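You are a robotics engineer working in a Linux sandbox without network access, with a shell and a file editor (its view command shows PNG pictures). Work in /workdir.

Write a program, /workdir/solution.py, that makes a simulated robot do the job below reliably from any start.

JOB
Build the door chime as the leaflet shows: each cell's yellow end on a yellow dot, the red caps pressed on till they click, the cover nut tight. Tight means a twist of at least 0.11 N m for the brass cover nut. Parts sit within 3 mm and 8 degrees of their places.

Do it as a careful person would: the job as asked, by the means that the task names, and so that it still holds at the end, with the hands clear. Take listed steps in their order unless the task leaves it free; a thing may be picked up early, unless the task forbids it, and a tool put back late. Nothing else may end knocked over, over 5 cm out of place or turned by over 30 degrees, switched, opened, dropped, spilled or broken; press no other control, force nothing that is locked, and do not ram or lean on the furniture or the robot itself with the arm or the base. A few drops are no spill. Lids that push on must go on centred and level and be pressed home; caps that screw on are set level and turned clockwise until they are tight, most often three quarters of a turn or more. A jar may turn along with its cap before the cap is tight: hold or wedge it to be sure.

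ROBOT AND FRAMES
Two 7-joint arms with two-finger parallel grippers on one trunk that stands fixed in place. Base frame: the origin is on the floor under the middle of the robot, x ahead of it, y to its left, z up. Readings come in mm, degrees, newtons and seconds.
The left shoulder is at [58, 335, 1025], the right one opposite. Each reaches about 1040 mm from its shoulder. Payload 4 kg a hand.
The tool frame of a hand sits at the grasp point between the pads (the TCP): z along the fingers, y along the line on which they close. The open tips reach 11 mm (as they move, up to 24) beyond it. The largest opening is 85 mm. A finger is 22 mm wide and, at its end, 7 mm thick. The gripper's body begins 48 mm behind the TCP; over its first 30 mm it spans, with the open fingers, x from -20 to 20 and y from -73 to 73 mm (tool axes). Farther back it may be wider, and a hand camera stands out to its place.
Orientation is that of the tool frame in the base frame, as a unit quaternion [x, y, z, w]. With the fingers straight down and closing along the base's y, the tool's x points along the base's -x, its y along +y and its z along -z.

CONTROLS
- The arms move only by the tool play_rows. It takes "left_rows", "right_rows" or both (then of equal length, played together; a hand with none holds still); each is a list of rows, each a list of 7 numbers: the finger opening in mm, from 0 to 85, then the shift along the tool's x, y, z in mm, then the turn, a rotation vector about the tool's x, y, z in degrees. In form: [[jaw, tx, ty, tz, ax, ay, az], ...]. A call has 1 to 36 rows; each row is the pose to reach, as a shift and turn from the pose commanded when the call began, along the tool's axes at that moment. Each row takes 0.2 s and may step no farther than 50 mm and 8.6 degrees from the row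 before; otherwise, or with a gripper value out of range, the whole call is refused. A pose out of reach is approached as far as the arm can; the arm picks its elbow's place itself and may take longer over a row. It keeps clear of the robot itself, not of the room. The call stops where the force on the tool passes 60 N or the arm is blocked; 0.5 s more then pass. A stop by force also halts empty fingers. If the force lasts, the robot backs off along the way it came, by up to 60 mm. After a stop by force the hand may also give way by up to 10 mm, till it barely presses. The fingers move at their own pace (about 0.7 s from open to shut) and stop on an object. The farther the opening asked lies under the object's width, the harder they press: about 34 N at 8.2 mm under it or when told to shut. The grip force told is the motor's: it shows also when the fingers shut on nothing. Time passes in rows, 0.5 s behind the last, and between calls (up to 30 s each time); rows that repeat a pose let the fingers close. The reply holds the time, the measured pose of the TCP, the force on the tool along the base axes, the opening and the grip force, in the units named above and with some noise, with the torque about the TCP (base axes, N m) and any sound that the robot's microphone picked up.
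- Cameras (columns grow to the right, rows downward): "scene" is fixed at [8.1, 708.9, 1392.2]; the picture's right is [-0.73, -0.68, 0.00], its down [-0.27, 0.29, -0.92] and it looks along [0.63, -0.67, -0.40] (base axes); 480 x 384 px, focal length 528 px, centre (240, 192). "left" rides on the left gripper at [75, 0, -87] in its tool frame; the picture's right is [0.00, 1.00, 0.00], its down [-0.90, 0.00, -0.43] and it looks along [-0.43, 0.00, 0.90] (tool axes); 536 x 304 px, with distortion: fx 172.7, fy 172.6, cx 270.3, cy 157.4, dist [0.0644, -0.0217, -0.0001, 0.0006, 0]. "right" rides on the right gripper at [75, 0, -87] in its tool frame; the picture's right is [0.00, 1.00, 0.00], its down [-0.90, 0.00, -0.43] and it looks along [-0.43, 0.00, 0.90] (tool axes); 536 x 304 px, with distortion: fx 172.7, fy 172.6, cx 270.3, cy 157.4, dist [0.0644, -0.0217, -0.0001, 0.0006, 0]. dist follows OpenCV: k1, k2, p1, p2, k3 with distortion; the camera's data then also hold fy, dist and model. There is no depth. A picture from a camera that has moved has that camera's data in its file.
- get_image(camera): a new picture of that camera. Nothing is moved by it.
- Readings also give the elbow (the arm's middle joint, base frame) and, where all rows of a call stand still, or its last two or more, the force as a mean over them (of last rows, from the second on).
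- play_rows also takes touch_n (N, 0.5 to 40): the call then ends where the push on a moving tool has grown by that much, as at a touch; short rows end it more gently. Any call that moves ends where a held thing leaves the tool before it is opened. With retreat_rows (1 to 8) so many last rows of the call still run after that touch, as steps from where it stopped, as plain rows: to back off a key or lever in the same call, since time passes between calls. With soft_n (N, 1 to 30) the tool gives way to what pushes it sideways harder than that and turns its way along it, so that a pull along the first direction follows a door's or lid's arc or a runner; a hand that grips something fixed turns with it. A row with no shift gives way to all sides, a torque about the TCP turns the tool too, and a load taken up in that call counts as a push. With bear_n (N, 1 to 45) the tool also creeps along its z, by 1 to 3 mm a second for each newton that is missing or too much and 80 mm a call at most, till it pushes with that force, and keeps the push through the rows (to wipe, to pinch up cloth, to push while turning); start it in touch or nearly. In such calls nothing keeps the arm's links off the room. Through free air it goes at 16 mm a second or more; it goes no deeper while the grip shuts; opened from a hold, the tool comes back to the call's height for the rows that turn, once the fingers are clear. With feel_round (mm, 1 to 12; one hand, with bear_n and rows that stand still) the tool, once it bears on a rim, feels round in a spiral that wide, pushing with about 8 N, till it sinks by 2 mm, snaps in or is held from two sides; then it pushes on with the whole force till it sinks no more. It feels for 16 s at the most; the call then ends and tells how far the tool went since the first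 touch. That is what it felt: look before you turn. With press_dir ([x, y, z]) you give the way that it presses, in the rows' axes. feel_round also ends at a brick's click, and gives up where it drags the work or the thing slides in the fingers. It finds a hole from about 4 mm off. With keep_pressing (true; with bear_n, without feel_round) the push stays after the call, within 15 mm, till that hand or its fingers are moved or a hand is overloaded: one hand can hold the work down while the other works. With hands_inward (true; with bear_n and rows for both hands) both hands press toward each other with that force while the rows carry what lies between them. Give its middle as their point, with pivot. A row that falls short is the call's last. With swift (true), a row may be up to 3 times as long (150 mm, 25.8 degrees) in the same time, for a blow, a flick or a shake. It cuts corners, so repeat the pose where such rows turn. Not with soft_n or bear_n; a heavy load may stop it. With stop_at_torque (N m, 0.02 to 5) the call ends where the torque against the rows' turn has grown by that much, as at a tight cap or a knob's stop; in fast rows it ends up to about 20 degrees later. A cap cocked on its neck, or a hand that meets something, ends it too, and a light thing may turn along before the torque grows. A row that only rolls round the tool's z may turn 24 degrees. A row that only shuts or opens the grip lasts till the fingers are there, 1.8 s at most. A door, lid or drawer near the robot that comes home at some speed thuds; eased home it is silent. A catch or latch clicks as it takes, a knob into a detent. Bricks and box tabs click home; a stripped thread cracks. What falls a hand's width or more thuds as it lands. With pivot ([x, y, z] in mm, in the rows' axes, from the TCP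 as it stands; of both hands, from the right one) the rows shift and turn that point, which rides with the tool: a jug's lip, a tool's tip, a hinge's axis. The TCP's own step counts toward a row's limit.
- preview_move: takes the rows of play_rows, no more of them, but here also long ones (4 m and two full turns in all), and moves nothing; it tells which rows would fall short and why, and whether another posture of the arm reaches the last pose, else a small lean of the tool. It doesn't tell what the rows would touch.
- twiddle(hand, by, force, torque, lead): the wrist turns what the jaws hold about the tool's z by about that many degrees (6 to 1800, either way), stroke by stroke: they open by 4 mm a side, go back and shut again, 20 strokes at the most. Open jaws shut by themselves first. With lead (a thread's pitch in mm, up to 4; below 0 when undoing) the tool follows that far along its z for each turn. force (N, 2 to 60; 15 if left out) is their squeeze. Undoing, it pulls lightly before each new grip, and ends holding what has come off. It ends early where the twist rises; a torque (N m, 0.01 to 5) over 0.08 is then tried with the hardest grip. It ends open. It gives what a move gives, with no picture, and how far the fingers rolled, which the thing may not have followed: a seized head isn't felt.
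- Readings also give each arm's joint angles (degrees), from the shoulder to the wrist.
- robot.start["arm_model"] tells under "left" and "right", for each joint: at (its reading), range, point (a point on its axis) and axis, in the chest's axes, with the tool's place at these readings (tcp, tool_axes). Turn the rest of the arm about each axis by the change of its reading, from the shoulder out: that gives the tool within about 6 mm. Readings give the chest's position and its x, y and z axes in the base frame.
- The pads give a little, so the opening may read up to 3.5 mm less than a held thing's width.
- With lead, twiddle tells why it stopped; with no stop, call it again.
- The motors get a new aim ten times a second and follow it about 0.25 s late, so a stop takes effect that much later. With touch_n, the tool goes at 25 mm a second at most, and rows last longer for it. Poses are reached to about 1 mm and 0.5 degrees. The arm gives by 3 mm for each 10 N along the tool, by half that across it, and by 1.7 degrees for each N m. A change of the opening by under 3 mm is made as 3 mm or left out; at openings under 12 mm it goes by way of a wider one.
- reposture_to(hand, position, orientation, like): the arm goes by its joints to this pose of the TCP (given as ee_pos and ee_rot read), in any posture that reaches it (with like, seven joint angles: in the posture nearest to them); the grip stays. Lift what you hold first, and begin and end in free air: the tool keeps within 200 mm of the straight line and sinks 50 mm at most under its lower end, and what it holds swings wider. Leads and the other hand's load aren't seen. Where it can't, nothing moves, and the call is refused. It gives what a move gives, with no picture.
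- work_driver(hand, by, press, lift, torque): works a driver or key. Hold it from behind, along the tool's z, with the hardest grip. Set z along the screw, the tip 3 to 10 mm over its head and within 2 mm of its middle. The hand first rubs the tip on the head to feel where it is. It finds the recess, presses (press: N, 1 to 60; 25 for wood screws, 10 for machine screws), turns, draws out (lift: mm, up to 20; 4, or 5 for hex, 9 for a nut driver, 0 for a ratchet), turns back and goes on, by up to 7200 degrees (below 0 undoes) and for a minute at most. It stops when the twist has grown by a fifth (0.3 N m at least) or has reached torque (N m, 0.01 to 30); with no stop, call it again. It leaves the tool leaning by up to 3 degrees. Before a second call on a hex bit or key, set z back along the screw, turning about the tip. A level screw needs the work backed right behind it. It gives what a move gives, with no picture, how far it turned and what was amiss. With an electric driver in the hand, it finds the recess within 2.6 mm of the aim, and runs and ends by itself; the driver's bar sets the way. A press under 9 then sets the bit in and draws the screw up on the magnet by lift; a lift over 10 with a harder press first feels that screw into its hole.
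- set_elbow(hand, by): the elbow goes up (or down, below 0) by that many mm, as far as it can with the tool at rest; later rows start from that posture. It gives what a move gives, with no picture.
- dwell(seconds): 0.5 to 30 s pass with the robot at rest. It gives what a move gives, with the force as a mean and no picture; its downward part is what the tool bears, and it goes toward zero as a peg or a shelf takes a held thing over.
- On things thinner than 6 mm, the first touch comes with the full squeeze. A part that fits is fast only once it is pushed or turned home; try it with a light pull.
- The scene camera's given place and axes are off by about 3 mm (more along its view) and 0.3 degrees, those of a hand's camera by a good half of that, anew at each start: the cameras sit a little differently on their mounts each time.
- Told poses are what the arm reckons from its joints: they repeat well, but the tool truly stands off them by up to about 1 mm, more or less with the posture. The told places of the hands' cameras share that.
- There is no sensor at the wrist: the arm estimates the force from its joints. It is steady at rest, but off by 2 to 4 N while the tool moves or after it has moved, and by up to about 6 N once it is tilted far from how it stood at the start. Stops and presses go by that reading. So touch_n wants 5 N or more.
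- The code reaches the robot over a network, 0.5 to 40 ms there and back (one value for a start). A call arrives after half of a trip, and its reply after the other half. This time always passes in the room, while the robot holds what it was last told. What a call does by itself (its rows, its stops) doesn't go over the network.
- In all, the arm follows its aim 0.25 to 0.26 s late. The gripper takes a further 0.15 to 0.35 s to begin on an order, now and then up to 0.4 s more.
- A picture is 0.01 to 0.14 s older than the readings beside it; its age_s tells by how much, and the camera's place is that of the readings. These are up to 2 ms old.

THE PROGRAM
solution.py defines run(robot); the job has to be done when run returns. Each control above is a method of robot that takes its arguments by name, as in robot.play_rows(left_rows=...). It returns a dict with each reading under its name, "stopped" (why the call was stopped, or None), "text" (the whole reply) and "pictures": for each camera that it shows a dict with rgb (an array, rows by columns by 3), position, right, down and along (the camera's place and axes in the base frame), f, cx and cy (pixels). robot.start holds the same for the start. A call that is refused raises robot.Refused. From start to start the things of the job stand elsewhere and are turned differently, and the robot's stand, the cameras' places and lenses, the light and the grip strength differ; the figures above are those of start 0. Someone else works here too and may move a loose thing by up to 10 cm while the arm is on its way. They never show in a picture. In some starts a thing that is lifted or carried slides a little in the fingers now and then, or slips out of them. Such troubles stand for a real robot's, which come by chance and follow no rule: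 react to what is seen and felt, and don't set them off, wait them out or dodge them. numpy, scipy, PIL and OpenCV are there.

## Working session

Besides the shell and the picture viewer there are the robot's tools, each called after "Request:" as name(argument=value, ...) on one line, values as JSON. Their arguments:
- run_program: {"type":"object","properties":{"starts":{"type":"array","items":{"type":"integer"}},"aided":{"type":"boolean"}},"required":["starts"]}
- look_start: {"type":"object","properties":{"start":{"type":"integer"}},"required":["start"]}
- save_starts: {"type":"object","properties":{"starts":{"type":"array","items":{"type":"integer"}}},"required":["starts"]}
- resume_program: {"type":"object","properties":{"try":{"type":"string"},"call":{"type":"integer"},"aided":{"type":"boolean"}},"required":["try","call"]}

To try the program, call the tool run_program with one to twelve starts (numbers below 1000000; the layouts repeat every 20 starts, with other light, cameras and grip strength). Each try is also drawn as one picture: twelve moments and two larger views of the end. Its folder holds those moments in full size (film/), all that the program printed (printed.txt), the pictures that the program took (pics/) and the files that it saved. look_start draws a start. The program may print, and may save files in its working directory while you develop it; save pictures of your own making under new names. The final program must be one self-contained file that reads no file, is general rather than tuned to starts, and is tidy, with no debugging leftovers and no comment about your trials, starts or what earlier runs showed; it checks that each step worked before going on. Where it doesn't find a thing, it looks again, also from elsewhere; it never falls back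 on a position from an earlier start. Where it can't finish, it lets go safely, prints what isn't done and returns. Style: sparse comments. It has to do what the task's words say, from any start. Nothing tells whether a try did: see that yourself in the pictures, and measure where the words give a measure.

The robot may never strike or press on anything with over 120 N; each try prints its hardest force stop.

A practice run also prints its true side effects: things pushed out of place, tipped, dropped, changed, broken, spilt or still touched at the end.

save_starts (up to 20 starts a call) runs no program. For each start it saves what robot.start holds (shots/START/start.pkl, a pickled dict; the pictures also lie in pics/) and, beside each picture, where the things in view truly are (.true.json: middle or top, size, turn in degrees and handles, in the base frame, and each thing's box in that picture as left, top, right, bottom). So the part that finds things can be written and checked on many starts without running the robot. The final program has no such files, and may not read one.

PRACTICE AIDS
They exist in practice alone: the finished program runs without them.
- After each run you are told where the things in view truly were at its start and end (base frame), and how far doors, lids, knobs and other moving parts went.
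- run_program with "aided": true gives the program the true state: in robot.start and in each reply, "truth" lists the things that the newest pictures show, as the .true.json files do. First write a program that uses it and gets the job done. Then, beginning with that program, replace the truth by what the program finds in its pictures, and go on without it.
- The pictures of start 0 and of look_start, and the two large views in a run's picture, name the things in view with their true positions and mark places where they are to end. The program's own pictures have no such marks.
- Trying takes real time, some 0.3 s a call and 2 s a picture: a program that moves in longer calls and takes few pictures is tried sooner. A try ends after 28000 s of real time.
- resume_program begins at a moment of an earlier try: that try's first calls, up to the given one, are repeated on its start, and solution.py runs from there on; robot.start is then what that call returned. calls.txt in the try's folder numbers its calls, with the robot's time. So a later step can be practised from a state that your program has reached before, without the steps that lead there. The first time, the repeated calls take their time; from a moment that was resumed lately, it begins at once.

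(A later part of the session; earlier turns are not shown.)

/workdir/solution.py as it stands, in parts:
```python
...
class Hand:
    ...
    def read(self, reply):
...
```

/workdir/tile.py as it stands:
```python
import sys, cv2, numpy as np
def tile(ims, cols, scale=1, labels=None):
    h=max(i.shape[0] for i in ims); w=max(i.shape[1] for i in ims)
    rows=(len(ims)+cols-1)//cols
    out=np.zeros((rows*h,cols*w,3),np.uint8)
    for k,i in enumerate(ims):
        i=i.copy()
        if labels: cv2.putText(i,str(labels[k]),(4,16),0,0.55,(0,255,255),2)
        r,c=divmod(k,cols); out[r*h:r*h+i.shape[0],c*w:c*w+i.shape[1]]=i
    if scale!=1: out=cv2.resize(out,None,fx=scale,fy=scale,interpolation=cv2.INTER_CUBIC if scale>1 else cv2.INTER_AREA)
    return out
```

Request:
run_program(starts=[132,133,134,135,136,137,138,139])

```text
start 132: the program ran to its end; ended at 895 s after 483 calls; force stops 0; side effects: none; picture: runs/055_start132/film.png
truly, at the start (base frame, mm): rubber grommet middle [510.0, 382.0, 910.0], turned 59.0 degrees; green chime cell middle [562.0, 323.0, 917.0], turned -89.0 degrees; rubber grommet middle [472.0, 188.0, 910.0], turned -156.0 degrees; green chime cell middle [563.0, 278.0, 917.0], turned -89.0 degrees; rubber grommet middle [454.0, 156.0, 910.0], turned -84.0 degrees; green chime cell middle [563.0, 233.0, 917.0], turned -89.0 degrees; rubber grommet middle [414.0, 40.0, 910.0], turned -147.0 degrees; green chime cell middle [564.0, 188.0, 917.0], turned -89.0 degrees; long tone bar middle [535.0, -240.0, 919.0], turned -98.0 degrees; short tone bar middle [485.0, -233.0, 919.0], turned -98.0 degrees; blue cell clamp middle [437.0, -226.0, 921.0], turned -98.0 degrees; striker coil middle [606.0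, -226.0, 920.0], turned 97.0 degrees; brown chime cover middle [727.0, -222.0, 930.0], turned -90.0 degrees; red push cap middle [442.0, 388.0, 911.0], turned -111.0 degrees; red push cap middle [702.0, 403.0, 911.0], turned 135.0 degrees; red push cap middle [438.0, 101.0, 911.0], turned 179.0 degrees
truly, at the end (base frame, mm): green chime cell middle [525.0, 3.0, 923.0], turned 90.0 degrees; green chime cell middle [524.0, 31.0, 923.0], turned -90.0 degrees; green chime cell middle [524.0, 88.0, 923.0], turned -90.0 degrees; green chime cell middle [524.0, 60.0, 923.0], turned 90.0 degrees; long tone bar middle [569.0, 17.0, 931.0], turned -90.0 degrees; short tone bar middle [479.0, 16.0, 931.0], turned -89.0 degrees; blue cell clamp middle [524.0, 46.0, 935.0], turned -90.0 degrees; striker coil middle [524.0, -74.0, 928.0], turned 90.0 degrees; brown chime cover middle [523.0, 15.0, 938.0], turned -90.0 degrees; red push cap middle [479.0, 56.0, 939.0], turned -141.0 degrees; red push cap middle [479.0, -24.0, 939.0], turned -135.0 degrees; red push cap middle [569.0, -40.0, 939.0], turned 179.0 degrees; red push cap middle [569.0, 72.0, 939.0], turned -15.0 degrees; brass cover nut middle [524.0, -42.0, 959.0], turned 51.0 degrees; brass latch bolt middle [468.0, 440.0, 919.0], turned -90.0 degrees; steel thumb nut middle [468.0, 499.0, 912.0], turned -90.0 degrees
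The chime is built.

start 133: the program ran to its end; ended at 899 s after 485 calls; force stops 0; side effects: none; picture: runs/055_start133/film.png
truly, at the start (base frame, mm): rubber grommet middle [656.0, 364.0, 910.0], turned 104.0 degrees; green chime cell middle [612.0, 317.0, 917.0], turned -89.0 degrees; rubber grommet middle [483.0, -129.0, 910.0], turned -63.0 degrees; green chime cell middle [613.0, 272.0, 917.0], turned -89.0 degrees; rubber grommet middle [499.0, 317.0, 910.0], turned -85.0 degrees; green chime cell middle [615.0, 227.0, 917.0], turned -89.0 degrees; rubber grommet middle [515.0, 227.0, 910.0], turned -136.0 degrees; green chime cell middle [616.0, 182.0, 917.0], turned -89.0 degrees; long tone bar middle [601.0, -305.0, 919.0], turned -93.0 degrees; short tone bar middle [550.0, -302.0, 919.0], turned -93.0 degrees; blue cell clamp middle [502.0, -300.0, 921.0], turned -93.0 degrees; striker coil middle [663.0, -251.0, 920.0], turned 172.0 degrees; brown chime cover middle [783.0, -275.0, 930.0], turned -90.0 degrees; red push cap middle [529.0, 139.0, 911.0], turned 107.0 degrees; red push cap middle [504.0, 178.0, 911.0], turned -76.0 degrees; red push cap middle [476.0, 113.0, 911.0], turned -91.0 degrees
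truly, at the end (base frame, mm): green chime cell middle [575.0, -42.0, 923.0], turned 90.0 degrees; green chime cell middle [574.0, -14.0, 923.0], turned -90.0 degrees; green chime cell middle [575.0, 42.0, 923.0], turned -90.0 degrees; green chime cell middle [575.0, 14.0, 923.0], turned 90.0 degrees; long tone bar middle [619.0, -30.0, 931.0], turned -90.0 degrees; short tone bar middle [529.0, -30.0, 931.0], turned -90.0 degrees; blue cell clamp middle [574.0, 0.0, 935.0], turned -90.0 degrees; striker coil middle [575.0, -120.0, 928.0], turned -90.0 degrees; brown chime cover middle [574.0, -30.0, 938.0], turned -90.0 degrees; red push cap middle [619.0, -86.0, 939.0], turned 107.0 degrees; red push cap middle [529.0, 10.0, 939.0], turned -75.0 degrees; red push cap middle [619.0, 26.0, 939.0], turned -91.0 degrees; red push cap middle [529.0, -70.0, 939.0], turned 152.0 degrees; brass cover nut middle [574.0, -88.0, 959.0], turned -84.0 degrees; brass latch bolt middle [518.0, 390.0, 919.0], turned -90.0 degrees; steel thumb nut middle [518.0, 449.0, 912.0], turned -90.0 degrees
The chime is built.

start 134: the program ran to its end; ended at 900 s after 480 calls; force stops 0; side effects: none; picture: runs/055_start134/film.png
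truly, at the start (base frame, mm): rubber grommet middle [486.0, -14.0, 910.0], turned 18.0 degrees; green chime cell middle [626.0, 217.0, 917.0], turned -90.0 degrees; rubber grommet middle [485.0, 89.0, 910.0], turned -105.0 degrees; green chime cell middle [626.0, 172.0, 917.0], turned -90.0 degrees; rubber grommet middle [569.0, 224.0, 910.0], turned -31.0 degrees; green chime cell middle [626.0, 127.0, 917.0], turned -90.0 degrees; rubber grommet middle [541.0, 152.0, 910.0], turned -151.0 degrees; green chime cell middle [626.0, 82.0, 917.0], turned -90.0 degrees; long tone bar middle [594.0, -354.0, 919.0], turned -93.0 degrees; short tone bar middle [543.0, -352.0, 919.0], turned -93.0 degrees; blue cell clamp middle [495.0, -349.0, 921.0], turned -93.0 degrees; striker coil middle [660.0, -245.0, 920.0], turned 76.0 degrees; brown chime cover middle [783.0, -325.0, 930.0], turned -90.0 degrees; red push cap middle [485.0, 173.0, 911.0], turned 89.0 degrees; red push cap middle [542.0, 109.0, 911.0], turned -93.0 degrees; red push cap middle [505.0, 234.0, 911.0], turned -20.0 degrees
truly, at the end (base frame, mm): green chime cell middle [576.0, -13.0, 923.0], turned -90.0 degrees; green chime cell middle [575.0, -69.0, 923.0], turned -90.0 degrees; green chime cell middle [575.0, -97.0, 923.0], turned 90.0 degrees; green chime cell middle [576.0, -41.0, 923.0], turned 90.0 degrees; long tone bar middle [620.0, -85.0, 931.0], turned -90.0 degrees; short tone bar middle [530.0, -84.0, 931.0], turned -91.0 degrees; blue cell clamp middle [575.0, -54.0, 935.0], turned -90.0 degrees; striker coil middle [574.0, -175.0, 928.0], turned 90.0 degrees; brown chime cover middle [575.0, -85.0, 938.0], turned -91.0 degrees; red push cap middle [530.0, -45.0, 939.0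], turned 89.0 degrees; red push cap middle [619.0, -141.0, 939.0], turned -94.0 degrees; red push cap middle [529.0, -125.0, 939.0], turned -20.0 degrees; red push cap middle [620.0, -29.0, 939.0], turned 179.0 degrees; brass cover nut middle [574.0, -143.0, 959.0], turned 117.0 degrees; brass latch bolt middle [518.0, 340.0, 919.0], turned -90.0 degrees; steel thumb nut middle [518.0, 399.0, 912.0], turned -90.0 degrees
The chime is built.

start 135: the program ran to its end; ended at 873 s after 478 calls; force stops 0; side effects: none; picture: runs/055_start135/film.png
truly, at the start (base frame, mm): rubber grommet middle [419.0, 38.0, 910.0], turned 165.0 degrees; green chime cell middle [545.0, 309.0, 917.0], turned -90.0 degrees; rubber grommet middle [449.0, 157.0, 910.0], turned -169.0 degrees; green chime cell middle [545.0, 264.0, 917.0], turned -90.0 degrees; rubber grommet middle [407.0, 398.0, 910.0], turned -80.0 degrees; green chime cell middle [545.0, 219.0, 917.0], turned -90.0 degrees; rubber grommet middle [471.0, 300.0, 910.0], turned 173.0 degrees; green chime cell middle [545.0, 174.0, 917.0], turned -90.0 degrees; long tone bar middle [549.0, -233.0, 919.0], turned -94.0 degrees; short tone bar middle [498.0, -229.0, 919.0], turned -94.0 degrees; blue cell clamp middle [450.0, -226.0, 921.0], turned -94.0 degrees; striker coil middle [608.0, -217.0, 920.0], turned 22.0 degrees; brown chime cover middle [733.0, -225.0, 930.0], turned -90.0 degrees; red push cap middle [427.0, 314.0, 911.0], turned -105.0 degrees; red push cap middle [488.0, 165.0, 911.0], turned 17.0 degrees; red push cap middle [460.0, 260.0, 911.0], turned 19.0 degrees
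truly, at the end (base frame, mm): green chime cell middle [523.0, 5.0, 923.0], turned 90.0 degrees; green chime cell middle [523.0, 61.0, 923.0], turned 90.0 degrees; green chime cell middle [523.0, 89.0, 923.0], turned -90.0 degrees; green chime cell middle [522.0, 33.0, 923.0], turned -90.0 degrees; long tone bar middle [568.0, 17.0, 931.0], turned -90.0 degrees; short tone bar middle [477.0, 17.0, 931.0], turned -90.0 degrees; blue cell clamp middle [522.0, 47.0, 935.0], turned -90.0 degrees; striker coil middle [522.0, -73.0, 928.0], turned 90.0 degrees; brown chime cover middle [522.0, 18.0, 938.0], turned -90.0 degrees; red push cap middle [478.0, -23.0, 939.0], turned -120.0 degrees; red push cap middle [477.0, 57.0, 939.0], turned 17.0 degrees; red push cap middle [568.0, -39.0, 939.0], turned 19.0 degrees; red push cap middle [567.0, 73.0, 939.0], turned 139.0 degrees; brass cover nut middle [523.0, -41.0, 959.0], turned 43.0 degrees; brass latch bolt middle [468.0, 440.0, 919.0], turned -90.0 degrees; steel thumb nut middle [468.0, 499.0, 912.0], turned -90.0 degrees
The chime is built.

start 136: the program ran to its end; ended at 900 s after 484 calls; force stops 0; side effects: none; picture: runs/055_start136/film.png
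truly, at the start (base frame, mm): rubber grommet middle [377.0, 100.0, 910.0], turned -35.0 degrees; green chime cell middle [513.0, 218.0, 917.0], turned -91.0 degrees; rubber grommet middle [493.0, 275.0, 910.0], turned 16.0 degrees; green chime cell middle [513.0, 173.0, 917.0], turned -91.0 degrees; rubber grommet middle [375.0, -25.0, 910.0], turned -157.0 degrees; green chime cell middle [512.0, 128.0, 917.0], turned -91.0 degrees; rubber grommet middle [596.0, 309.0, 910.0], turned 63.0 degrees; green chime cell middle [511.0, 83.0, 917.0], turned -91.0 degrees; long tone bar middle [492.0, -345.0, 919.0], turned -81.0 degrees; short tone bar middle [442.0, -353.0, 919.0], turned -81.0 degrees; blue cell clamp middle [395.0, -361.0, 921.0], turned -81.0 degrees; striker coil middle [552.0, -367.0, 920.0], turned -6.0 degrees; brown chime cover middle [683.0, -325.0, 930.0], turned -90.0 degrees; red push cap middle [440.0, 113.0, 911.0], turned 115.0 degrees; red push cap middle [453.0, 59.0, 911.0], turned -25.0 degrees; red push cap middle [444.0, 146.0, 911.0], turned -8.0 degrees
truly, at the end (base frame, mm): green chime cell middle [474.0, -37.0, 923.0], turned 90.0 degrees; green chime cell middle [473.0, -65.0, 923.0], turned -90.0 degrees; green chime cell middle [474.0, -93.0, 923.0], turned 90.0 degrees; green chime cell middle [473.0, -8.0, 923.0], turned -90.0 degrees; long tone bar middle [518.0, -80.0, 931.0], turned -90.0 degrees; short tone bar middle [428.0, -80.0, 931.0], turned -90.0 degrees; blue cell clamp middle [474.0, -50.0, 935.0], turned -90.0 degrees; striker coil middle [474.0, -170.0, 928.0], turned 90.0 degrees; brown chime cover middle [473.0, -81.0, 938.0], turned -90.0 degrees; red push cap middle [518.0, -24.0, 939.0], turned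 116.0 degrees; red push cap middle [519.0, -136.0, 939.0], turned -24.0 degrees; red push cap middle [429.0, -120.0, 939.0], turned -9.0 degrees; red push cap middle [428.0, -40.0, 939.0], turned -158.0 degrees; brass cover nut middle [474.0, -138.0, 959.0], turned -164.0 degrees; brass latch bolt middle [418.0, 340.0, 919.0], turned -90.0 degrees; bar rest middle [443.0, -353.0, 911.0], turned -81.0 degrees
The chime is built.

start 137: the program ran to its end; ended at 895 s after 468 calls; force stops 0; side effects: none; picture: runs/055_start137/film.png
truly, at the start (base frame, mm): rubber grommet middle [615.0, 393.0, 910.0], turned -141.0 degrees; green chime cell middle [496.0, 299.0, 917.0], turned -72.0 degrees; rubber grommet middle [423.0, 188.0, 910.0], turned 92.0 degrees; green chime cell middle [510.0, 256.0, 917.0], turned -72.0 degrees; rubber grommet middle [556.0, 350.0, 910.0], turned -165.0 degrees; green chime cell middle [524.0, 214.0, 917.0], turned -72.0 degrees; rubber grommet middle [436.0, 125.0, 910.0], turned -105.0 degrees; green chime cell middle [539.0, 171.0, 917.0], turned -72.0 degrees; long tone bar middle [553.0, -235.0, 919.0], turned -90.0 degrees; short tone bar middle [502.0, -235.0, 919.0], turned -90.0 degrees; blue cell clamp middle [454.0, -235.0, 921.0], turned -90.0 degrees; striker coil middle [614.0, -171.0, 920.0], turned -81.0 degrees; brown chime cover middle [735.0, -228.0, 930.0], turned -89.0 degrees; red push cap middle [454.0, 378.0, 911.0], turned 80.0 degrees; red push cap middle [428.0, 305.0, 911.0], turned 146.0 degrees; red push cap middle [519.0, 382.0, 911.0], turned -67.0 degrees
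truly, at the end (base frame, mm): green chime cell middle [524.0, 32.0, 923.0], turned -90.0 degrees; green chime cell middle [523.0, 88.0, 923.0], turned -90.0 degrees; green chime cell middle [524.0, 60.0, 923.0], turned 90.0 degrees; green chime cell middle [524.0, 4.0, 923.0], turned 90.0 degrees; long tone bar middle [569.0, 16.0, 931.0], turned -91.0 degrees; short tone bar middle [479.0, 17.0, 931.0], turned -90.0 degrees; blue cell clamp middle [524.0, 46.0, 935.0], turned -90.0 degrees; striker coil middle [523.0, -73.0, 928.0], turned -90.0 degrees; brown chime cover middle [523.0, 16.0, 938.0], turned -90.0 degrees; red push cap middle [478.0, -24.0, 939.0], turned 50.0 degrees; red push cap middle [568.0, -40.0, 939.0], turned 130.0 degrees; red push cap middle [479.0, 56.0, 939.0], turned -82.0 degrees; red push cap middle [569.0, 72.0, 939.0], turned 77.0 degrees; brass cover nut middle [523.0, -42.0, 959.0], turned -47.0 degrees; brass latch bolt middle [468.0, 440.0, 919.0], turned -90.0 degrees; steel thumb nut middle [468.0, 499.0, 912.0], turned -90.0 degrees
The chime is built.

start 138: the program ran to its end; ended at 931 s after 496 calls; force stops 0; side effects: none; picture: runs/055_start138/film.png
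truly, at the start (base frame, mm): rubber grommet middle [400.0, 13.0, 910.0], turned -87.0 degrees; green chime cell middle [526.0, 177.0, 917.0], turned -92.0 degrees; rubber grommet middle [394.0, 144.0, 910.0], turned 92.0 degrees; green chime cell middle [525.0, 132.0, 917.0], turned -92.0 degrees; rubber grommet middle [458.0, 105.0, 910.0], turned 32.0 degrees; green chime cell middle [524.0, 87.0, 917.0], turned -92.0 degrees; rubber grommet middle [412.0, 85.0, 910.0], turned 66.0 degrees; green chime cell middle [523.0, 42.0, 917.0], turned -92.0 degrees; long tone bar middle [486.0, -401.0, 919.0], turned -102.0 degrees; short tone bar middle [436.0, -391.0, 919.0], turned -102.0 degrees; blue cell clamp middle [389.0, -381.0, 921.0], turned -102.0 degrees; striker coil middle [567.0, -345.0, 920.0], turned 1.0 degrees; brown chime cover middle [673.0, -381.0, 930.0], turned -95.0 degrees; red push cap middle [415.0, 179.0, 911.0], turned -149.0 degrees; red push cap middle [456.0, 139.0, 911.0], turned -8.0 degrees; red push cap middle [374.0, -182.0, 911.0], turned -1.0 degrees
truly, at the end (base frame, mm): green chime cell middle [471.0, -87.0, 923.0], turned 90.0 degrees; green chime cell middle [470.0, -114.0, 923.0], turned -90.0 degrees; green chime cell middle [471.0, -142.0, 923.0], turned 90.0 degrees; green chime cell middle [471.0, -59.0, 923.0], turned -90.0 degrees; long tone bar middle [516.0, -130.0, 931.0], turned -90.0 degrees; short tone bar middle [426.0, -130.0, 931.0], turned -90.0 degrees; blue cell clamp middle [471.0, -100.0, 935.0], turned -90.0 degrees; striker coil middle [471.0, -220.0, 928.0], turned -90.0 degrees; brown chime cover middle [470.0, -130.0, 938.0], turned -90.0 degrees; red push cap middle [426.0, -170.0, 939.0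], turned -149.0 degrees; red push cap middle [516.0, -186.0, 939.0], turned -8.0 degrees; red push cap middle [516.0, -74.0, 939.0], turned -1.0 degrees; red push cap middle [426.0, -90.0, 939.0], turned -34.0 degrees; brass cover nut middle [471.0, -188.0, 959.0], turned 19.0 degrees; brass latch bolt middle [418.0, 290.0, 919.0], turned -90.0 degrees; steel thumb nut middle [418.0, 349.0, 912.0], turned -90.0 degrees
The chime is built.

start 139: the program ran to its end; ended at 894 s after 480 calls; force stops 0; side effects: none; picture: runs/055_start139/film.png
truly, at the start (base frame, mm): rubber grommet middle [447.0, 211.0, 910.0], turned -157.0 degrees; green chime cell middle [526.0, 317.0, 917.0], turned -90.0 degrees; rubber grommet middle [407.0, 197.0, 910.0], turned -7.0 degrees; green chime cell middle [526.0, 272.0, 917.0], turned -90.0 degrees; rubber grommet middle [450.0, 298.0, 910.0], turned -105.0 degrees; green chime cell middle [526.0, 227.0, 917.0], turned -90.0 degrees; rubber grommet middle [462.0, 179.0, 910.0], turned 79.0 degrees; green chime cell middle [526.0, 182.0, 917.0], turned -90.0 degrees; long tone bar middle [503.0, -235.0, 919.0], turned -90.0 degrees; short tone bar middle [452.0, -235.0, 919.0], turned -90.0 degrees; blue cell clamp middle [404.0, -235.0, 921.0], turned -90.0 degrees; striker coil middle [561.0, -152.0, 920.0], turned -153.0 degrees; brown chime cover middle [678.0, -224.0, 930.0], turned -95.0 degrees; red push cap middle [412.0, 278.0, 911.0], turned 134.0 degrees; red push cap middle [367.0, 59.0, 911.0], turned 57.0 degrees; red push cap middle [384.0, 146.0, 911.0], turned -10.0 degrees
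truly, at the end (base frame, mm): green chime cell middle [475.0, 6.0, 923.0], turned 90.0 degrees; green chime cell middle [473.0, 34.0, 923.0], turned -90.0 degrees; green chime cell middle [475.0, 62.0, 923.0], turned 90.0 degrees; green chime cell middle [474.0, 90.0, 923.0], turned -90.0 degrees; long tone bar middle [519.0, 18.0, 931.0], turned -90.0 degrees; short tone bar middle [429.0, 18.0, 931.0], turned -90.0 degrees; blue cell clamp middle [474.0, 48.0, 935.0], turned -90.0 degrees; striker coil middle [474.0, -72.0, 928.0], turned -90.0 degrees; brown chime cover middle [474.0, 18.0, 938.0], turned -90.0 degrees; red push cap middle [429.0, 58.0, 939.0], turned 134.0 degrees; red push cap middle [519.0, 74.0, 939.0], turned 58.0 degrees; red push cap middle [519.0, -38.0, 939.0], turned -10.0 degrees; red push cap middle [429.0, -22.0, 939.0], turned -162.0 degrees; brass cover nut middle [474.0, -40.0, 959.0], turned -157.0 degrees; brass latch bolt middle [418.0, 440.0, 919.0], turned -90.0 degrees; bar rest middle [453.0, -235.0, 911.0], turned -90.0 degrees
The chime is built.
```

```bash
cd /workdir && cmp solution.py final_053.py && echo same && cat t70.py && cat t71.py && ls -d */055* 2>/dev/null; ls | head -80
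```

```text
same
import glob,sys,cv2,numpy as np
from tile import tile
run=sys.argv[1]; ims=[]; names=[]
for d in sorted(glob.glob(f'runs/{run}_start*')):
    fs=sorted(glob.glob(d+'/pics/*.png'))
    best=None
    for f in fs[::-1]:
        im=cv2.imread(f)
        if im.shape[1]!=536: continue
        b,g,r=[im[...,i].astype(float) for i in range(3)]
        blue=((b>1.6*r)&(b>1.2*g)&(b>50))[:200,150:390].sum()
        if blue>700: best=f; break
    if best is None or len(fs)<20: continue
    im=cv2.imread(best)[::-1,::-1][95:304,128:408]
    ims.append(cv2.resize(im,None,fx=1.5,fy=1.5,interpolation=cv2.INTER_CUBIC)); names.append(int(d.split('start')[1]))
    print(d,best.split('/')[-1],len(fs))
cv2.imwrite('mine/o.png',tile(ims,4,1,names))
import glob,sys,cv2,numpy as np
from tile import tile
ims=[];names=[]
for a in sys.argv[2:]:
    s,ns=a.split(':')
    for n in ns.split(','):
        f=glob.glob(f'runs/{s}/pics/{int(n):03d}_*.png')[0]
        ims.append(np.ascontiguousarray(cv2.imread(f)[::-1,::-1][30:304,68:468])); names.append(s.split('start')[1]+':'+n)
cv2.imwrite('mine/o.png',tile(ims,int(sys.argv[1]),1,names))
runs/055_start132
runs/055_start133
runs/055_start134
runs/055_start135
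runs/055_start136
runs/055_start137
runs/055_start138
runs/055_start139
__pycache__
an.sh
bar_base.txt
bar_cases.txt
bar_new.txt
build.sh
clamp_base.txt
clamp_cases.txt
clamp_new.txt
coil_base.txt
coil_cases.txt
coil_new.txt
col.py
e.py
ed.py
final_039.py
final_044.py
final_053.py
geo.py
lay.py
leaf.py
lg.sh
lib0.py
loc.py
met1.py
met2.py
met3.py
met4.py
met5.py
mine
nut_cases.txt
nut_x.pkl
nut_x.txt
pics
rc.sh
rc2.sh
res.sh
runs
shots
side.txt
sm.sh
solution.py
src
src_008
src_010
src_011
src_017
src_020
src_022
src_023
src_026
src_031
src_033
src_038
src_040
src_044
src_053
start0
t1.py
t10.py
t11.py
t12.py
t13.py
t14.py
t15.py
t16.py
t17.py
t18.py
t19.py
t2.py
t20.py
t21.py
t22.py
t23.py
t24.py
t25.py
t26.py
t27.py
t28.py
```

```bash
cd /workdir && python3 t70.py 055; for d in runs/055_start*; do echo "== $d"; cat $d/printed.txt | tail -5; grep -c get_image $d/calls.txt; wc -l < $d/calls.txt; done
```

```text
runs/055_start132 444_right.png 62
runs/055_start133 440_right.png 62
runs/055_start134 442_right.png 64
runs/055_start135 436_right.png 64
runs/055_start136 437_right.png 63
runs/055_start137 429_right.png 62
runs/055_start138 457_right.png 67
runs/055_start139 435_right.png 62
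== runs/055_start132
The chime is built.
59
483
== runs/055_start133
The chime is built.
59
485
== runs/055_start134
The chime is built.
61
480
== runs/055_start135
The chime is built.
61
478
== runs/055_start136
The chime is built.
60
484
== runs/055_start137
The chime is built.
59
468
== runs/055_start138
The chime is built.
64
496
== runs/055_start139
The chime is built.
59
480
```

View /workdir/mine/o.png

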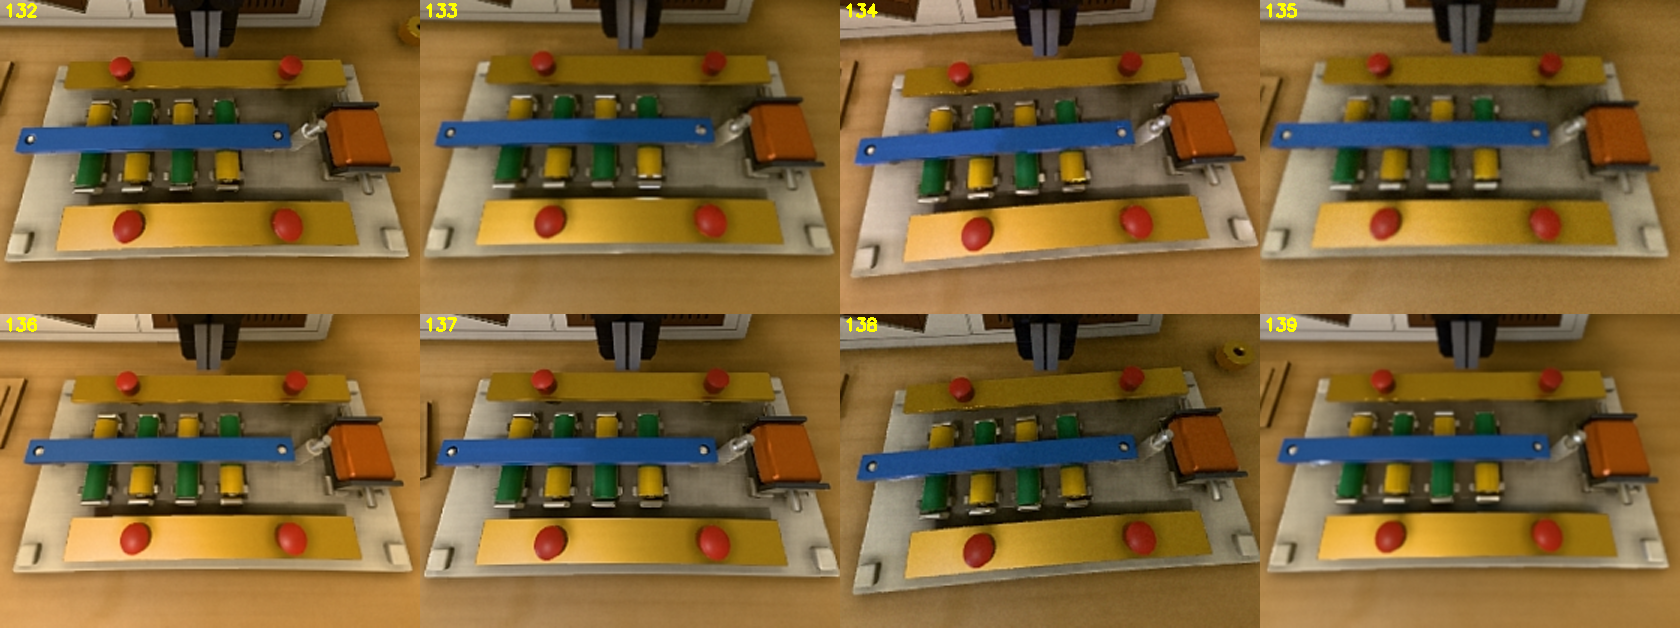

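```bash
cd /workdir && for s in 132 134 135 136 138; do echo "== $s"; ls runs/055_start$s/pics/*.png | sed 's/.*\///; s/.png//' | tr '\n' ' '; echo; done; cat lg.sh; head -c 1500 runs/055_start138/calls.txt
```

```text
== 132
000_left 000_right 000_scene 004_right 008_right 012_right 014_right 017_right 025_right 027_right 029_right 032_right 034_right 038_left 042_left 044_left 047_left 055_left 057_left 059_left 062_left 065_left 073_left 092_left 101_left 119_left 126_left 143_left 152_left 173_right 179_right 193_right 200_right 214_right 221_right 237_left 245_left 261_left 267_left 282_left 289_left 305_right 311_right 325_right 331_right 345_right 352_right 370_right 376_right 395_left 401_left 419_left 427_left 444_right 446_right 452_right 467_right 474_right 488_right 499_right 510_right 521_right 
== 134
000_left 000_right 000_scene 005_right 007_right 010_right 012_right 015_right 023_right 025_right 027_right 030_right 032_right 036_left 038_left 041_left 043_left 051_left 055_left 057_left 060_left 063_left 070_left 091_left 099_left 121_left 128_left 145_left 153_left 174_right 181_right 195_right 201_right 216_right 222_right 237_right 243_right 260_left 267_left 283_left 290_left 305_right 311_right 325_right 331_right 345_right 351_right 368_right 374_right 392_left 394_left 396_left 402_left 418_left 424_left 442_right 444_right 450_right 464_right 470_right 484_right 495_right 506_right 517_right 
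== 135
000_left 000_right 000_scene 003_right 006_right 008_right 011_right 013_right 021_right 024_right 026_right 028_right 031_right 035_left 037_left 040_left 042_left 050_left 053_left 055_left 057_left 060_left 067_left 087_left 095_left 114_left 121_left 143_left 151_left 170_right 176_right 190_right 197_right 211_right 218_right 234_left 236_left 238_left 245_left 260_left 266_left 281_left 288_left 304_right 310_right 324_right 330_right 345_left 351_left 368_left 374_left 390_left 396_left 413_left 419_left 436_right 438_right 445_right 458_right 464_right 480_right 491_right 502_right 513_right 
== 136
000_left 000_right 000_scene 005_right 008_right 011_right 013_right 016_right 024_right 027_right 029_right 031_right 034_right 038_left 040_left 043_left 045_left 053_left 056_left 058_left 060_left 063_left 070_left 087_left 096_left 114_left 121_left 138_left 146_left 164_right 171_right 185_right 192_right 208_right 216_right 231_right 237_right 256_left 258_left 264_left 279_left 286_left 302_right 308_right 324_right 330_right 344_right 350_right 366_right 374_right 391_left 398_left 413_left 420_left 437_right 441_right 447_right 462_right 475_right 488_right 500_right 511_right 522_right 
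== 138
000_left 000_right 000_scene 005_right 008_right 011_right 013_right 016_right 024_right 028_right 030_right 032_right 035_right 039_left 041_left 044_left 046_left 054_left 057_left 059_left 061_left 064_left 071_left 092_left 100_left 122_left 129_left 148_right 157_right 174_right 181_right 197_right 205_right 220_right 228_right 230_right 232_right 235_right 238_right 245_right 260_right 266_right 283_right 289_right 304_right 312_right 327_right 333_right 347_right 353_right 367_right 373_right 389_right 395_right 410_left 416_left 432_left 438_left 457_right 459_right 465_right 481_right 487_right 500_right 512_right 523_right 534_right 
#!/bin/bash
# lg.sh RUN FROM TO [width]: log lines between calls
awk -v a=$2 -v b=$3 '{ match($0,/c[0-9]+\]/); c=substr($0,RSTART+1,RLENGTH-2)+0; if (c>=a && c<=b) print }' runs/$1/log.txt | sed -E 's/^\[ *[0-9]+ (c[0-9]+)\] /\1 /; s/ +/ /g; s/\[ /[/g; s/ \]/]/g; s/ j [-0-9 ]+spl -?[0-9]+//; s/stopped in row/row/; s/\((left|right) hand\)//; s/.touch_n./tn/' | cut -c1-${4:-190}
1 2.7 s play_rows
2 3.9 s set_elbow
3 5.8 s play_rows
4 5.8 s get_image
5 8.0 s set_elbow
6 9.9 s play_rows
7 9.9 s get_image
8 13.5 s play_rows
9 13.5 s get_image
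10 17.0 s play_rows
11 17.0 s get_image
12 20.5 s play_rows
13 20.6 s get_image
14 23.5 s play_rows
15 25.3 s play_rows
16 26.4 s play_rows
17 32.1 s play_rows
18 36.0 s play_rows
19 36.0 s get_image
20 36.8 s set_elbow
21 38.7 s play_rows
22 38.8 s get_image
23 40.5 s play_rows
24 40.5 s get_image
25 42.4 s play_rows
26 42.4 s get_image
27 44.3 s play_rows
28 44.4 s get_image
29 47.5 s play_rows
30 51.0 s play_rows
31 51.0 s get_image
32 55.3 s play_rows
33 55.3 s get_image
34 58.8 s play_rows
35 58.8 s get_image
36 62.4 s play_rows
37 62.4 s get_image
38 65.4 s play_rows
39 67.3 s play_rows
40 68.4 s play_rows
41 74.7 s play_rows
42 78.5 s play_rows
43 78.5 s get_image
44 80.4 s play_rows
45 80.4 s get_image
46 82.5 s play_rows
47 82.5 s get_image
48 84.7 s play_rows
49 84.7 s get_image
50 110.4 s play_rows
51 110.4 s get_image
52 111.2 s play_rows
53 112.2 s play_rows
54 114.0 s play_rows
55 114.9 s play_rows
56 118.2 s play_rows
57 118.2 s get_image
58 119.8 s play_rows
59 120.9 s play_rows
60 121.8 s play_rows
61 122.7 s play_rows
62 123.8 s play_rows
63 126.3 s play_rows
64 128.0 s play_rows
65 128.7 s play_rows
66 130.2 s play_rows
67 131.6 s play_rows
68 133.9 s play_rows
69 136.3 s play_rows
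70 137.4 s play_rows
71 138.5 s play_rows
72 139.6 s play_rows
73 140.9 s play_rows
74 143.7 s play_rows
75 143.7 s 
```

```bash
cd /workdir && python3 t71.py 4 055_start134:392,394,396,402 055_start135:234,236,238,245 055_start136:256,258,264,279 055_start138:220,228,230,232,235,238,245,260
```

```text
(no output)
```

View /workdir/mine/o.png

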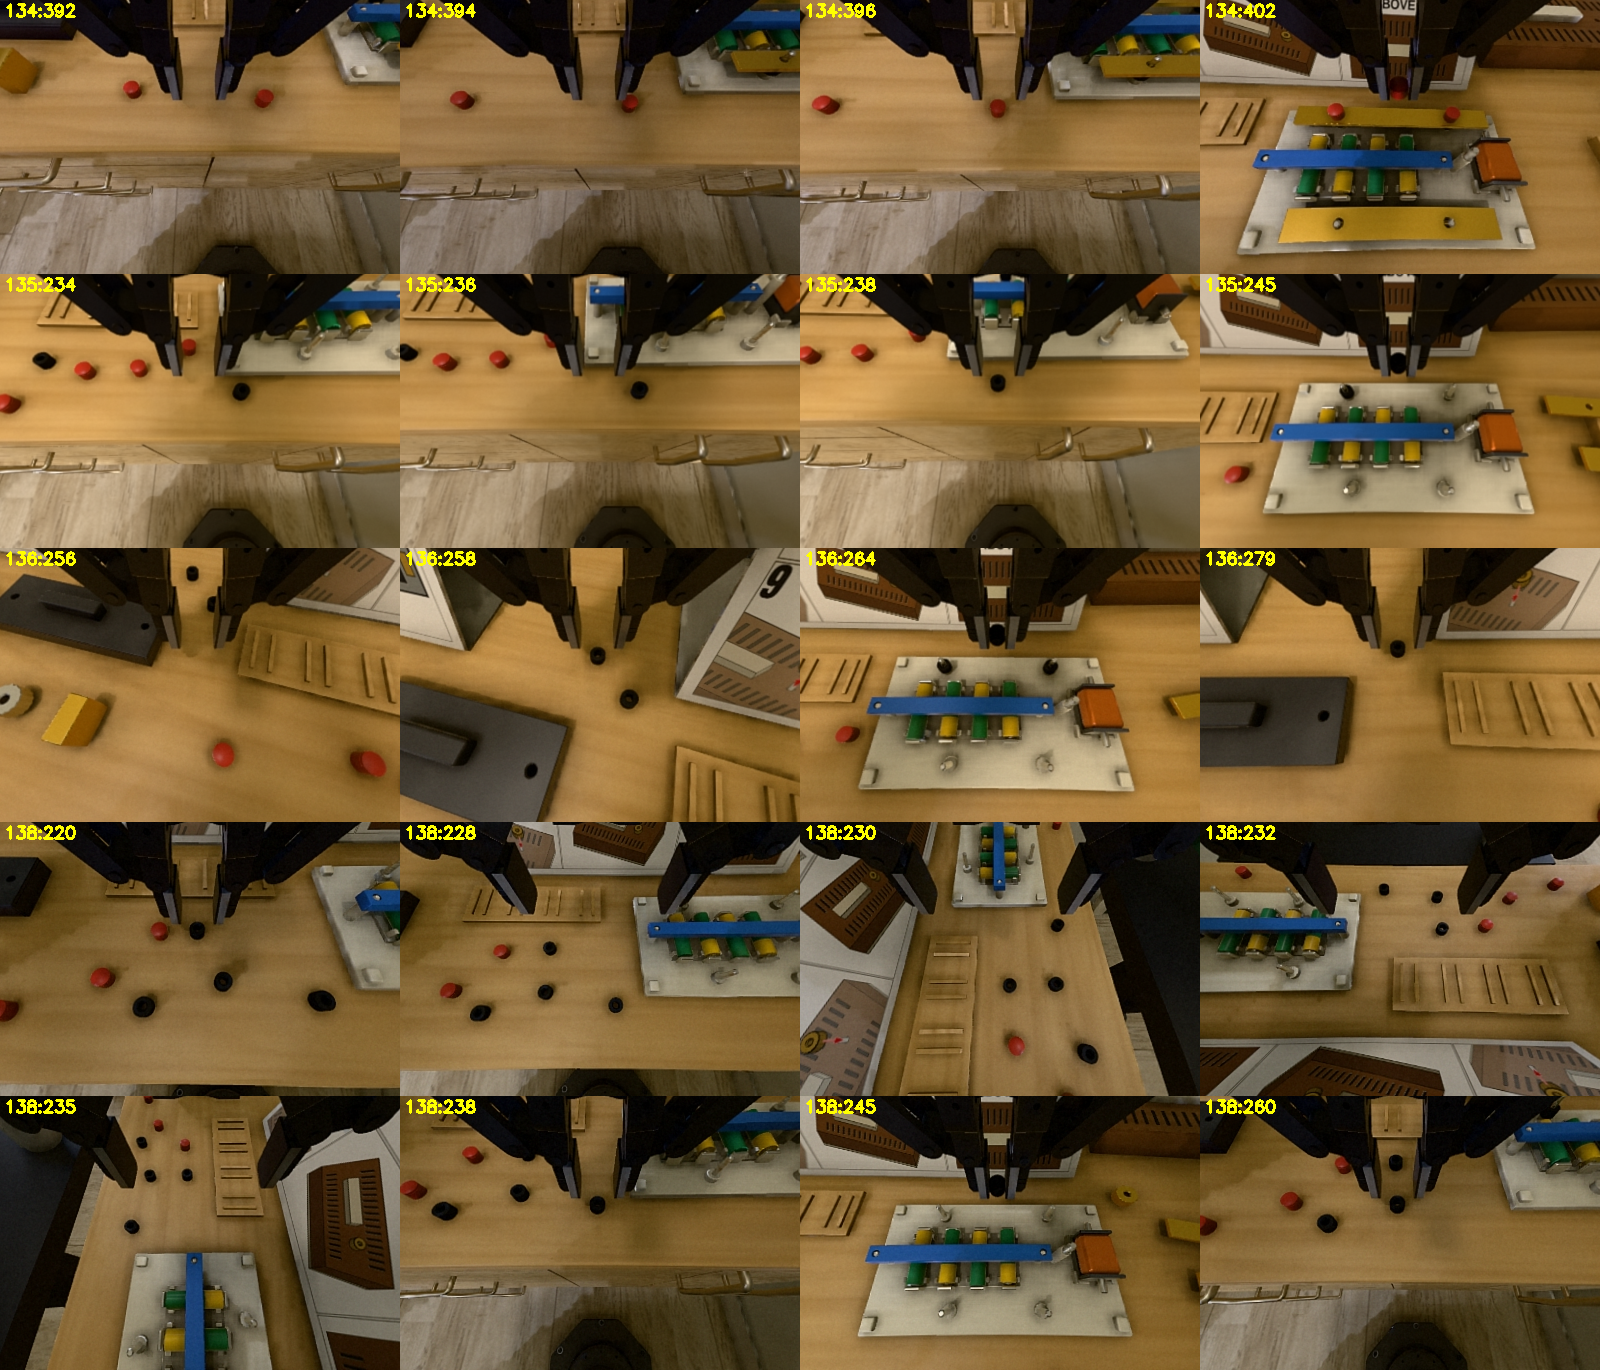

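```bash
cd /workdir && sed -n 205,232p runs/055_start138/calls.txt; echo; sed -n 205,235p runs/055_start137/calls.txt | head -0; ls runs/055_start138 runs/055_start138/film; grep -n "def fetch\|def pick\|def take" solution.py; python3 - <<'E'
import json
for n in ('220','228'):
    print(open(f'/workdir/runs/055_start138/pics/{n}_right.json').read()[:400])
E
```

```text
205 350.7 s play_rows
206 350.7 s get_image
207 351.4 s play_rows
208 352.5 s play_rows
209 354.0 s play_rows
210 354.9 s play_rows
211 358.0 s play_rows
212 358.0 s get_image
213 359.3 s play_rows
214 360.4 s play_rows
215 361.4 s play_rows
216 362.3 s play_rows
217 365.4 s play_rows
218 366.1 s play_rows
219 367.6 s play_rows
220 368.9 s play_rows
221 370.6 s play_rows
222 373.1 s play_rows
223 374.2 s play_rows
224 375.3 s play_rows
225 378.6 s play_rows
226 378.6 s get_image
227 379.3 s play_rows
228 380.3 s play_rows
229 382.0 s play_rows
230 382.9 s play_rows
231 386.3 s play_rows
232 386.3 s get_image

runs/055_start138:
calls.txt
film
film.png
pics
printed.txt
solution.py

runs/055_start138/film:
00_0s.png
01_26s.png
02_65s.png
03_118s.png
04_153s.png
05_216s.png
06_274s.png
07_379s.png
08_469s.png
09_581s.png
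10_833s.png
11_931s.png
1162:    def fetch(self, part, seat):
{"position": [383.3, 104.7, 1047.8], "right": [-0.0078, 1.0, 0.002], "down": [0.9028, 0.0061, 0.43], "along": [0.43, 0.0051, -0.9028], "f": 172.7, "cx": 270.3, "cy": 157.4, "fy": 172.6, "dist": [0.0644, -0.0217, -0.0001, 0.0006, 0], "model": "radial", "age_s": 0.045}
{"position": [384.3, 32.1, 1095.8], "right": [-0.0006, 1.0, -0.0022], "down": [0.9034, 0.0014, 0.4287], "along": [0.4287, -0.0018, -0.9034], "f": 172.7, "cx": 270.3, "cy": 157.4, "fy": 172.6, "dist": [0.0644, -0.0217, -0.0001, 0.0006, 0], "model": "radial", "age_s": 0.049}
```

```bash
cd /workdir && wc -l solution.py && python3 -m pyflakes solution.py 2>/dev/null; grep -n "open(\|imread\|imwrite\|pickle\|truth" solution.py; grep -n "#" solution.py | head -60; grep -n "twiddle" solution.py
```

```text
1632 solution.py
19:# ---------------------------------------------------------------- geometry
96:# ---------------------------------------------------------------- pictures
98:# Mixes of red, green and blue (each relative to the bench's wood) in which a material stands out.
185:            # In warm light, floor and walls look like wood too, but paler.
295:# ---------------------------------------------------------------- the kit
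307:    size: tuple          # length, width, height
308:    shape: list          # convex solids, each with the tint that shows its outline
309:    patch: tuple         # what is searched for: material, length, width, x, z, margin
310:    marks: tuple = ()    # materials that show at points on its top
311:    period: int = 360    # the turn after which it looks the same, 0 if round
312:    rest: float = 0.0    # the height of the rack on which it is laid out
313:    tips: float = 1.5    # where the fingertips go, over its underside
314:    width: float = 14.0  # what the fingers then span
315:    spare: float = 3.0   # by how much that may be more
317:    squeeze: float = 9.0                      # how far under its width the fingers are sent
318:    play: tuple = (2, 0.3, 0, 0, 0, 0)        # how it may be off in the fingers
319:    held: list = None                         # its shape there, if the fingers hide much of it
372:# For a part in any pose: its solids, each with the materials that show where it is.
391:# ---------------------------------------------------------------- finding things
471:        # Brass shines: it shows its own colour only where it faces up.
500:        # Other materials count only as far as the main one shows; an upturned coil shows little of it.
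502:        # A view may be spoilt by glare, or by something in front of the part.
638:# ---------------------------------------------------------------- the arms
643:# The gripper's body and the wrist lie within BULK of these points.
834:# ---------------------------------------------------------------- the job
837:# Places in the chime's frame, and the hand's pitch, from which the bench is looked over.
846:# Heights over its seat: where a part first meets the chime, where it counts as in, where it is sent;
847:# and the push that it may get.
851:# How far over its seat a part may stand once it is pressed, and the hardest press that it may get.
888:    # ------------------------------------------------------------ getting about
933:            # Turning a steeply tilted hand would swing the elbow out.
997:    # ------------------------------------------------------------ finding the way round
1145:    # ------------------------------------------------------------ taking a part
1211:        # The pads centre the part and square it to themselves; a long part keeps most of its roll.
1228:    # ------------------------------------------------------------ getting a dropped part back
1288:                # Held like this it can be set up: the end on the camera's side will be the top.
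1395:    # ------------------------------------------------------------ putting it in
1482:            # A grommet that stays wedged on its pin would lift the base; let go, it drops home.
1507:                # Its cradle grips it, so once it is in there it cannot be lifted without the base.
1550:            # Partly in, it would lift the base with it if it were taken out.
1578:    # ------------------------------------------------------------ the steps
826:    def twiddle(self, by, torque):
828:        reply = self.robot.twiddle(hand=self.side, by=by, force=15, torque=torque, lead=1.0)
1589:            tight = hand.twiddle(720, TIGHT)
```

```bash
cd /workdir && python3 - <<'E'
import glob
d='runs/055_start138'
pics=[f.split('/')[-1] for f in sorted(glob.glob(d+'/pics/*.png'))][3:]
calls=[l.split() for l in open(d+'/calls.txt')]
gi=[i for i,c in enumerate(calls) if c[3]=='get_image']
k=pics.index('220_right.png')
for j in range(k-2,k+8): print(pics[j],calls[gi[j]])
for c in calls[gi[k]:gi[k+1]+1]: print(c)
E
sed -n 1145,1227p solution.py
```

```text
197_right.png ['169', '287.3', 's', 'get_image']
205_right.png ['176', '301.3', 's', 'get_image']
220_right.png ['190', '320.6', 's', 'get_image']
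228_right.png ['197', '328.4', 's', 'get_image']
230_right.png ['199', '332.2', 's', 'get_image']
232_right.png ['201', '335.9', 's', 'get_image']
235_right.png ['203', '339.6', 's', 'get_image']
238_right.png ['206', '350.7', 's', 'get_image']
245_right.png ['212', '358.0', 's', 'get_image']
260_right.png ['226', '378.6', 's', 'get_image']
['190', '320.6', 's', 'get_image']
['191', '321.4', 's', 'play_rows']
['192', '322.4', 's', 'play_rows']
['193', '324.4', 's', 'play_rows']
['194', '325.3', 's', 'play_rows']
['195', '326.7', 's', 'play_rows']
['196', '328.4', 's', 'play_rows']
['197', '328.4', 's', 'get_image']
    # ------------------------------------------------------------ taking a part

    def plan(self, hand, part, T, seat):
        """The best grip for taking the part from T to its seat, and what it costs."""
        options = []
        for roll, pitch in product((0,) if part.period else (0, 7, -7), (0, 4, 8, 13, -4, -8)):
            grips = [part.grip(yaw, pitch, roll) for yaw in part.turns]
            lean = 2.5 * abs(pitch) + 5 * abs(roll)
            taking = [T @ G for G in grips]
            placing = np.array([hand.strain(self.chime @ seat @ G) for G in grips])
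            cost = (self.crowding(taking, part.opening, T) + [hand.strain(H) for H in taking]
                    + (placing if part.period == 360 else placing.min()) + lean)
            options.append((cost.min() + 4 * (hand is not self.active), grips[cost.argmin()]))
            if cost.min() < lean + 10:
                break
        return min(options, key=lambda option: option[0])

    def fetch(self, part, seat):
        """Takes the handiest loose part of this kind. Returns the hand, or None if the part has gone."""
        _, G, hand, T = min(((*self.plan(hand, part, T, seat), hand, T) for T in self.likely(part)
                             for hand in (self.left, self.right)), key=lambda option: option[0])
        self.use(hand)
        if part is COVER:
            self.watch(hand, hand.facing(hand.chime))
        self.travel(hand, raised(T @ G, part.size[2] - part.tips + 22), jaw=part.opening)
        now = self.identify(hand.look(), part, T)
        self.loose[part] = [P for P in self.loose[part] if P is not T]
        if now is None:
            self.recover(part, T)
            return None
        if apart(now, T) > 8 or abs(wrap(yaw_of(now) - yaw_of(T))) > 10:
            self.loose[part].insert(0, now)
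            return None
        self.left.clicks = self.right.clicks = 0
        self.misses.append(now @ G)
        self.grasp(hand, part, now, G)
        return hand

    def identify(self, view, part, T):
        """The part that was last seen at T, as it lies now."""
        others = [P for P in self.likely(part) if P is not T]
        for radius in (20, 130):
            fits = [fit for fit in self.spot(view, part, T[:3, 3], radius)
                    if all(apart(fit.pose, P) > 10 for P in others)]
            if not fits and radius == 20:
                fits = [fit for fit in [lying([view], part, T)] if fit.score > 0.6 and shows(view, part, fit.pose)]
            if fits:
                now = max(fits, key=lambda fit: fit.score - apart(fit.pose, T) / 500).pose
                if part.period != 360:
                    turn = wrap(yaw_of(now) - yaw_of(T), part.period) if part.period else 0
                    now = pose(*now[:3, 3], yaw_of(T) + turn)
                return now
        return T if T is self.measured else None

    def grasp(self, hand, part, T, G, short=3):
        """Takes the part, if the fingers get down to within so much of where they should be."""
        goal = hand.leaned(T @ G)
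        goal = raised(goal, 0.2 * tilt_of(inv(T @ G) @ goal))
        hand.move(hand.leaned(raised(goal, part.size[2] - part.tips + 4)))
        self.touch(hand, goal, step=10 if short == 3 else 3)
        if hand.at[2, 3] - goal[2, 3] < short:
            hand.set_jaw(part.width - part.squeeze)
        if not hand.holds(part) or hand.jaw > part.width:
            hand.set_jaw(part.opening)
            hand.rise(part.size[2] + 20)
            raise Slipped("the fingers missed a part")
        # The pads centre the part and square it to themselves; a long part keeps most of its roll.
        G = inv(T) @ hand.at @ pose(z=-TIPS)
        turn = pose(yaw=yaw_of(G) - (wrap(yaw_of(G), 180) if part.period else 0))
        x, _, z, roll, pitch, _ = untwist(inv(turn) @ G)
        G = twist([x, 0, z, 0.7 * roll if part.play[3] else 0, pitch, 0]) @ pose(z=TIPS)
        hand.load, hand.origin, hand.grip = part, hand.at, turn @ G if part.period else G
        self.misses.clear()
        hand.rise(12, step=6)

    def lay(self, hand, goal):
        """Sets what the fingers hold down, by touch, with the hand near goal."""
        self.travel(hand, raised(goal, 20), above=15)
        self.touch(hand, raised(goal, -5), slack=12, step=3)
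        height = hand.load.size[2] if hand.load else 15
        hand.set_jaw(hand.gap + 12)
        hand.rise(height + 20)
```

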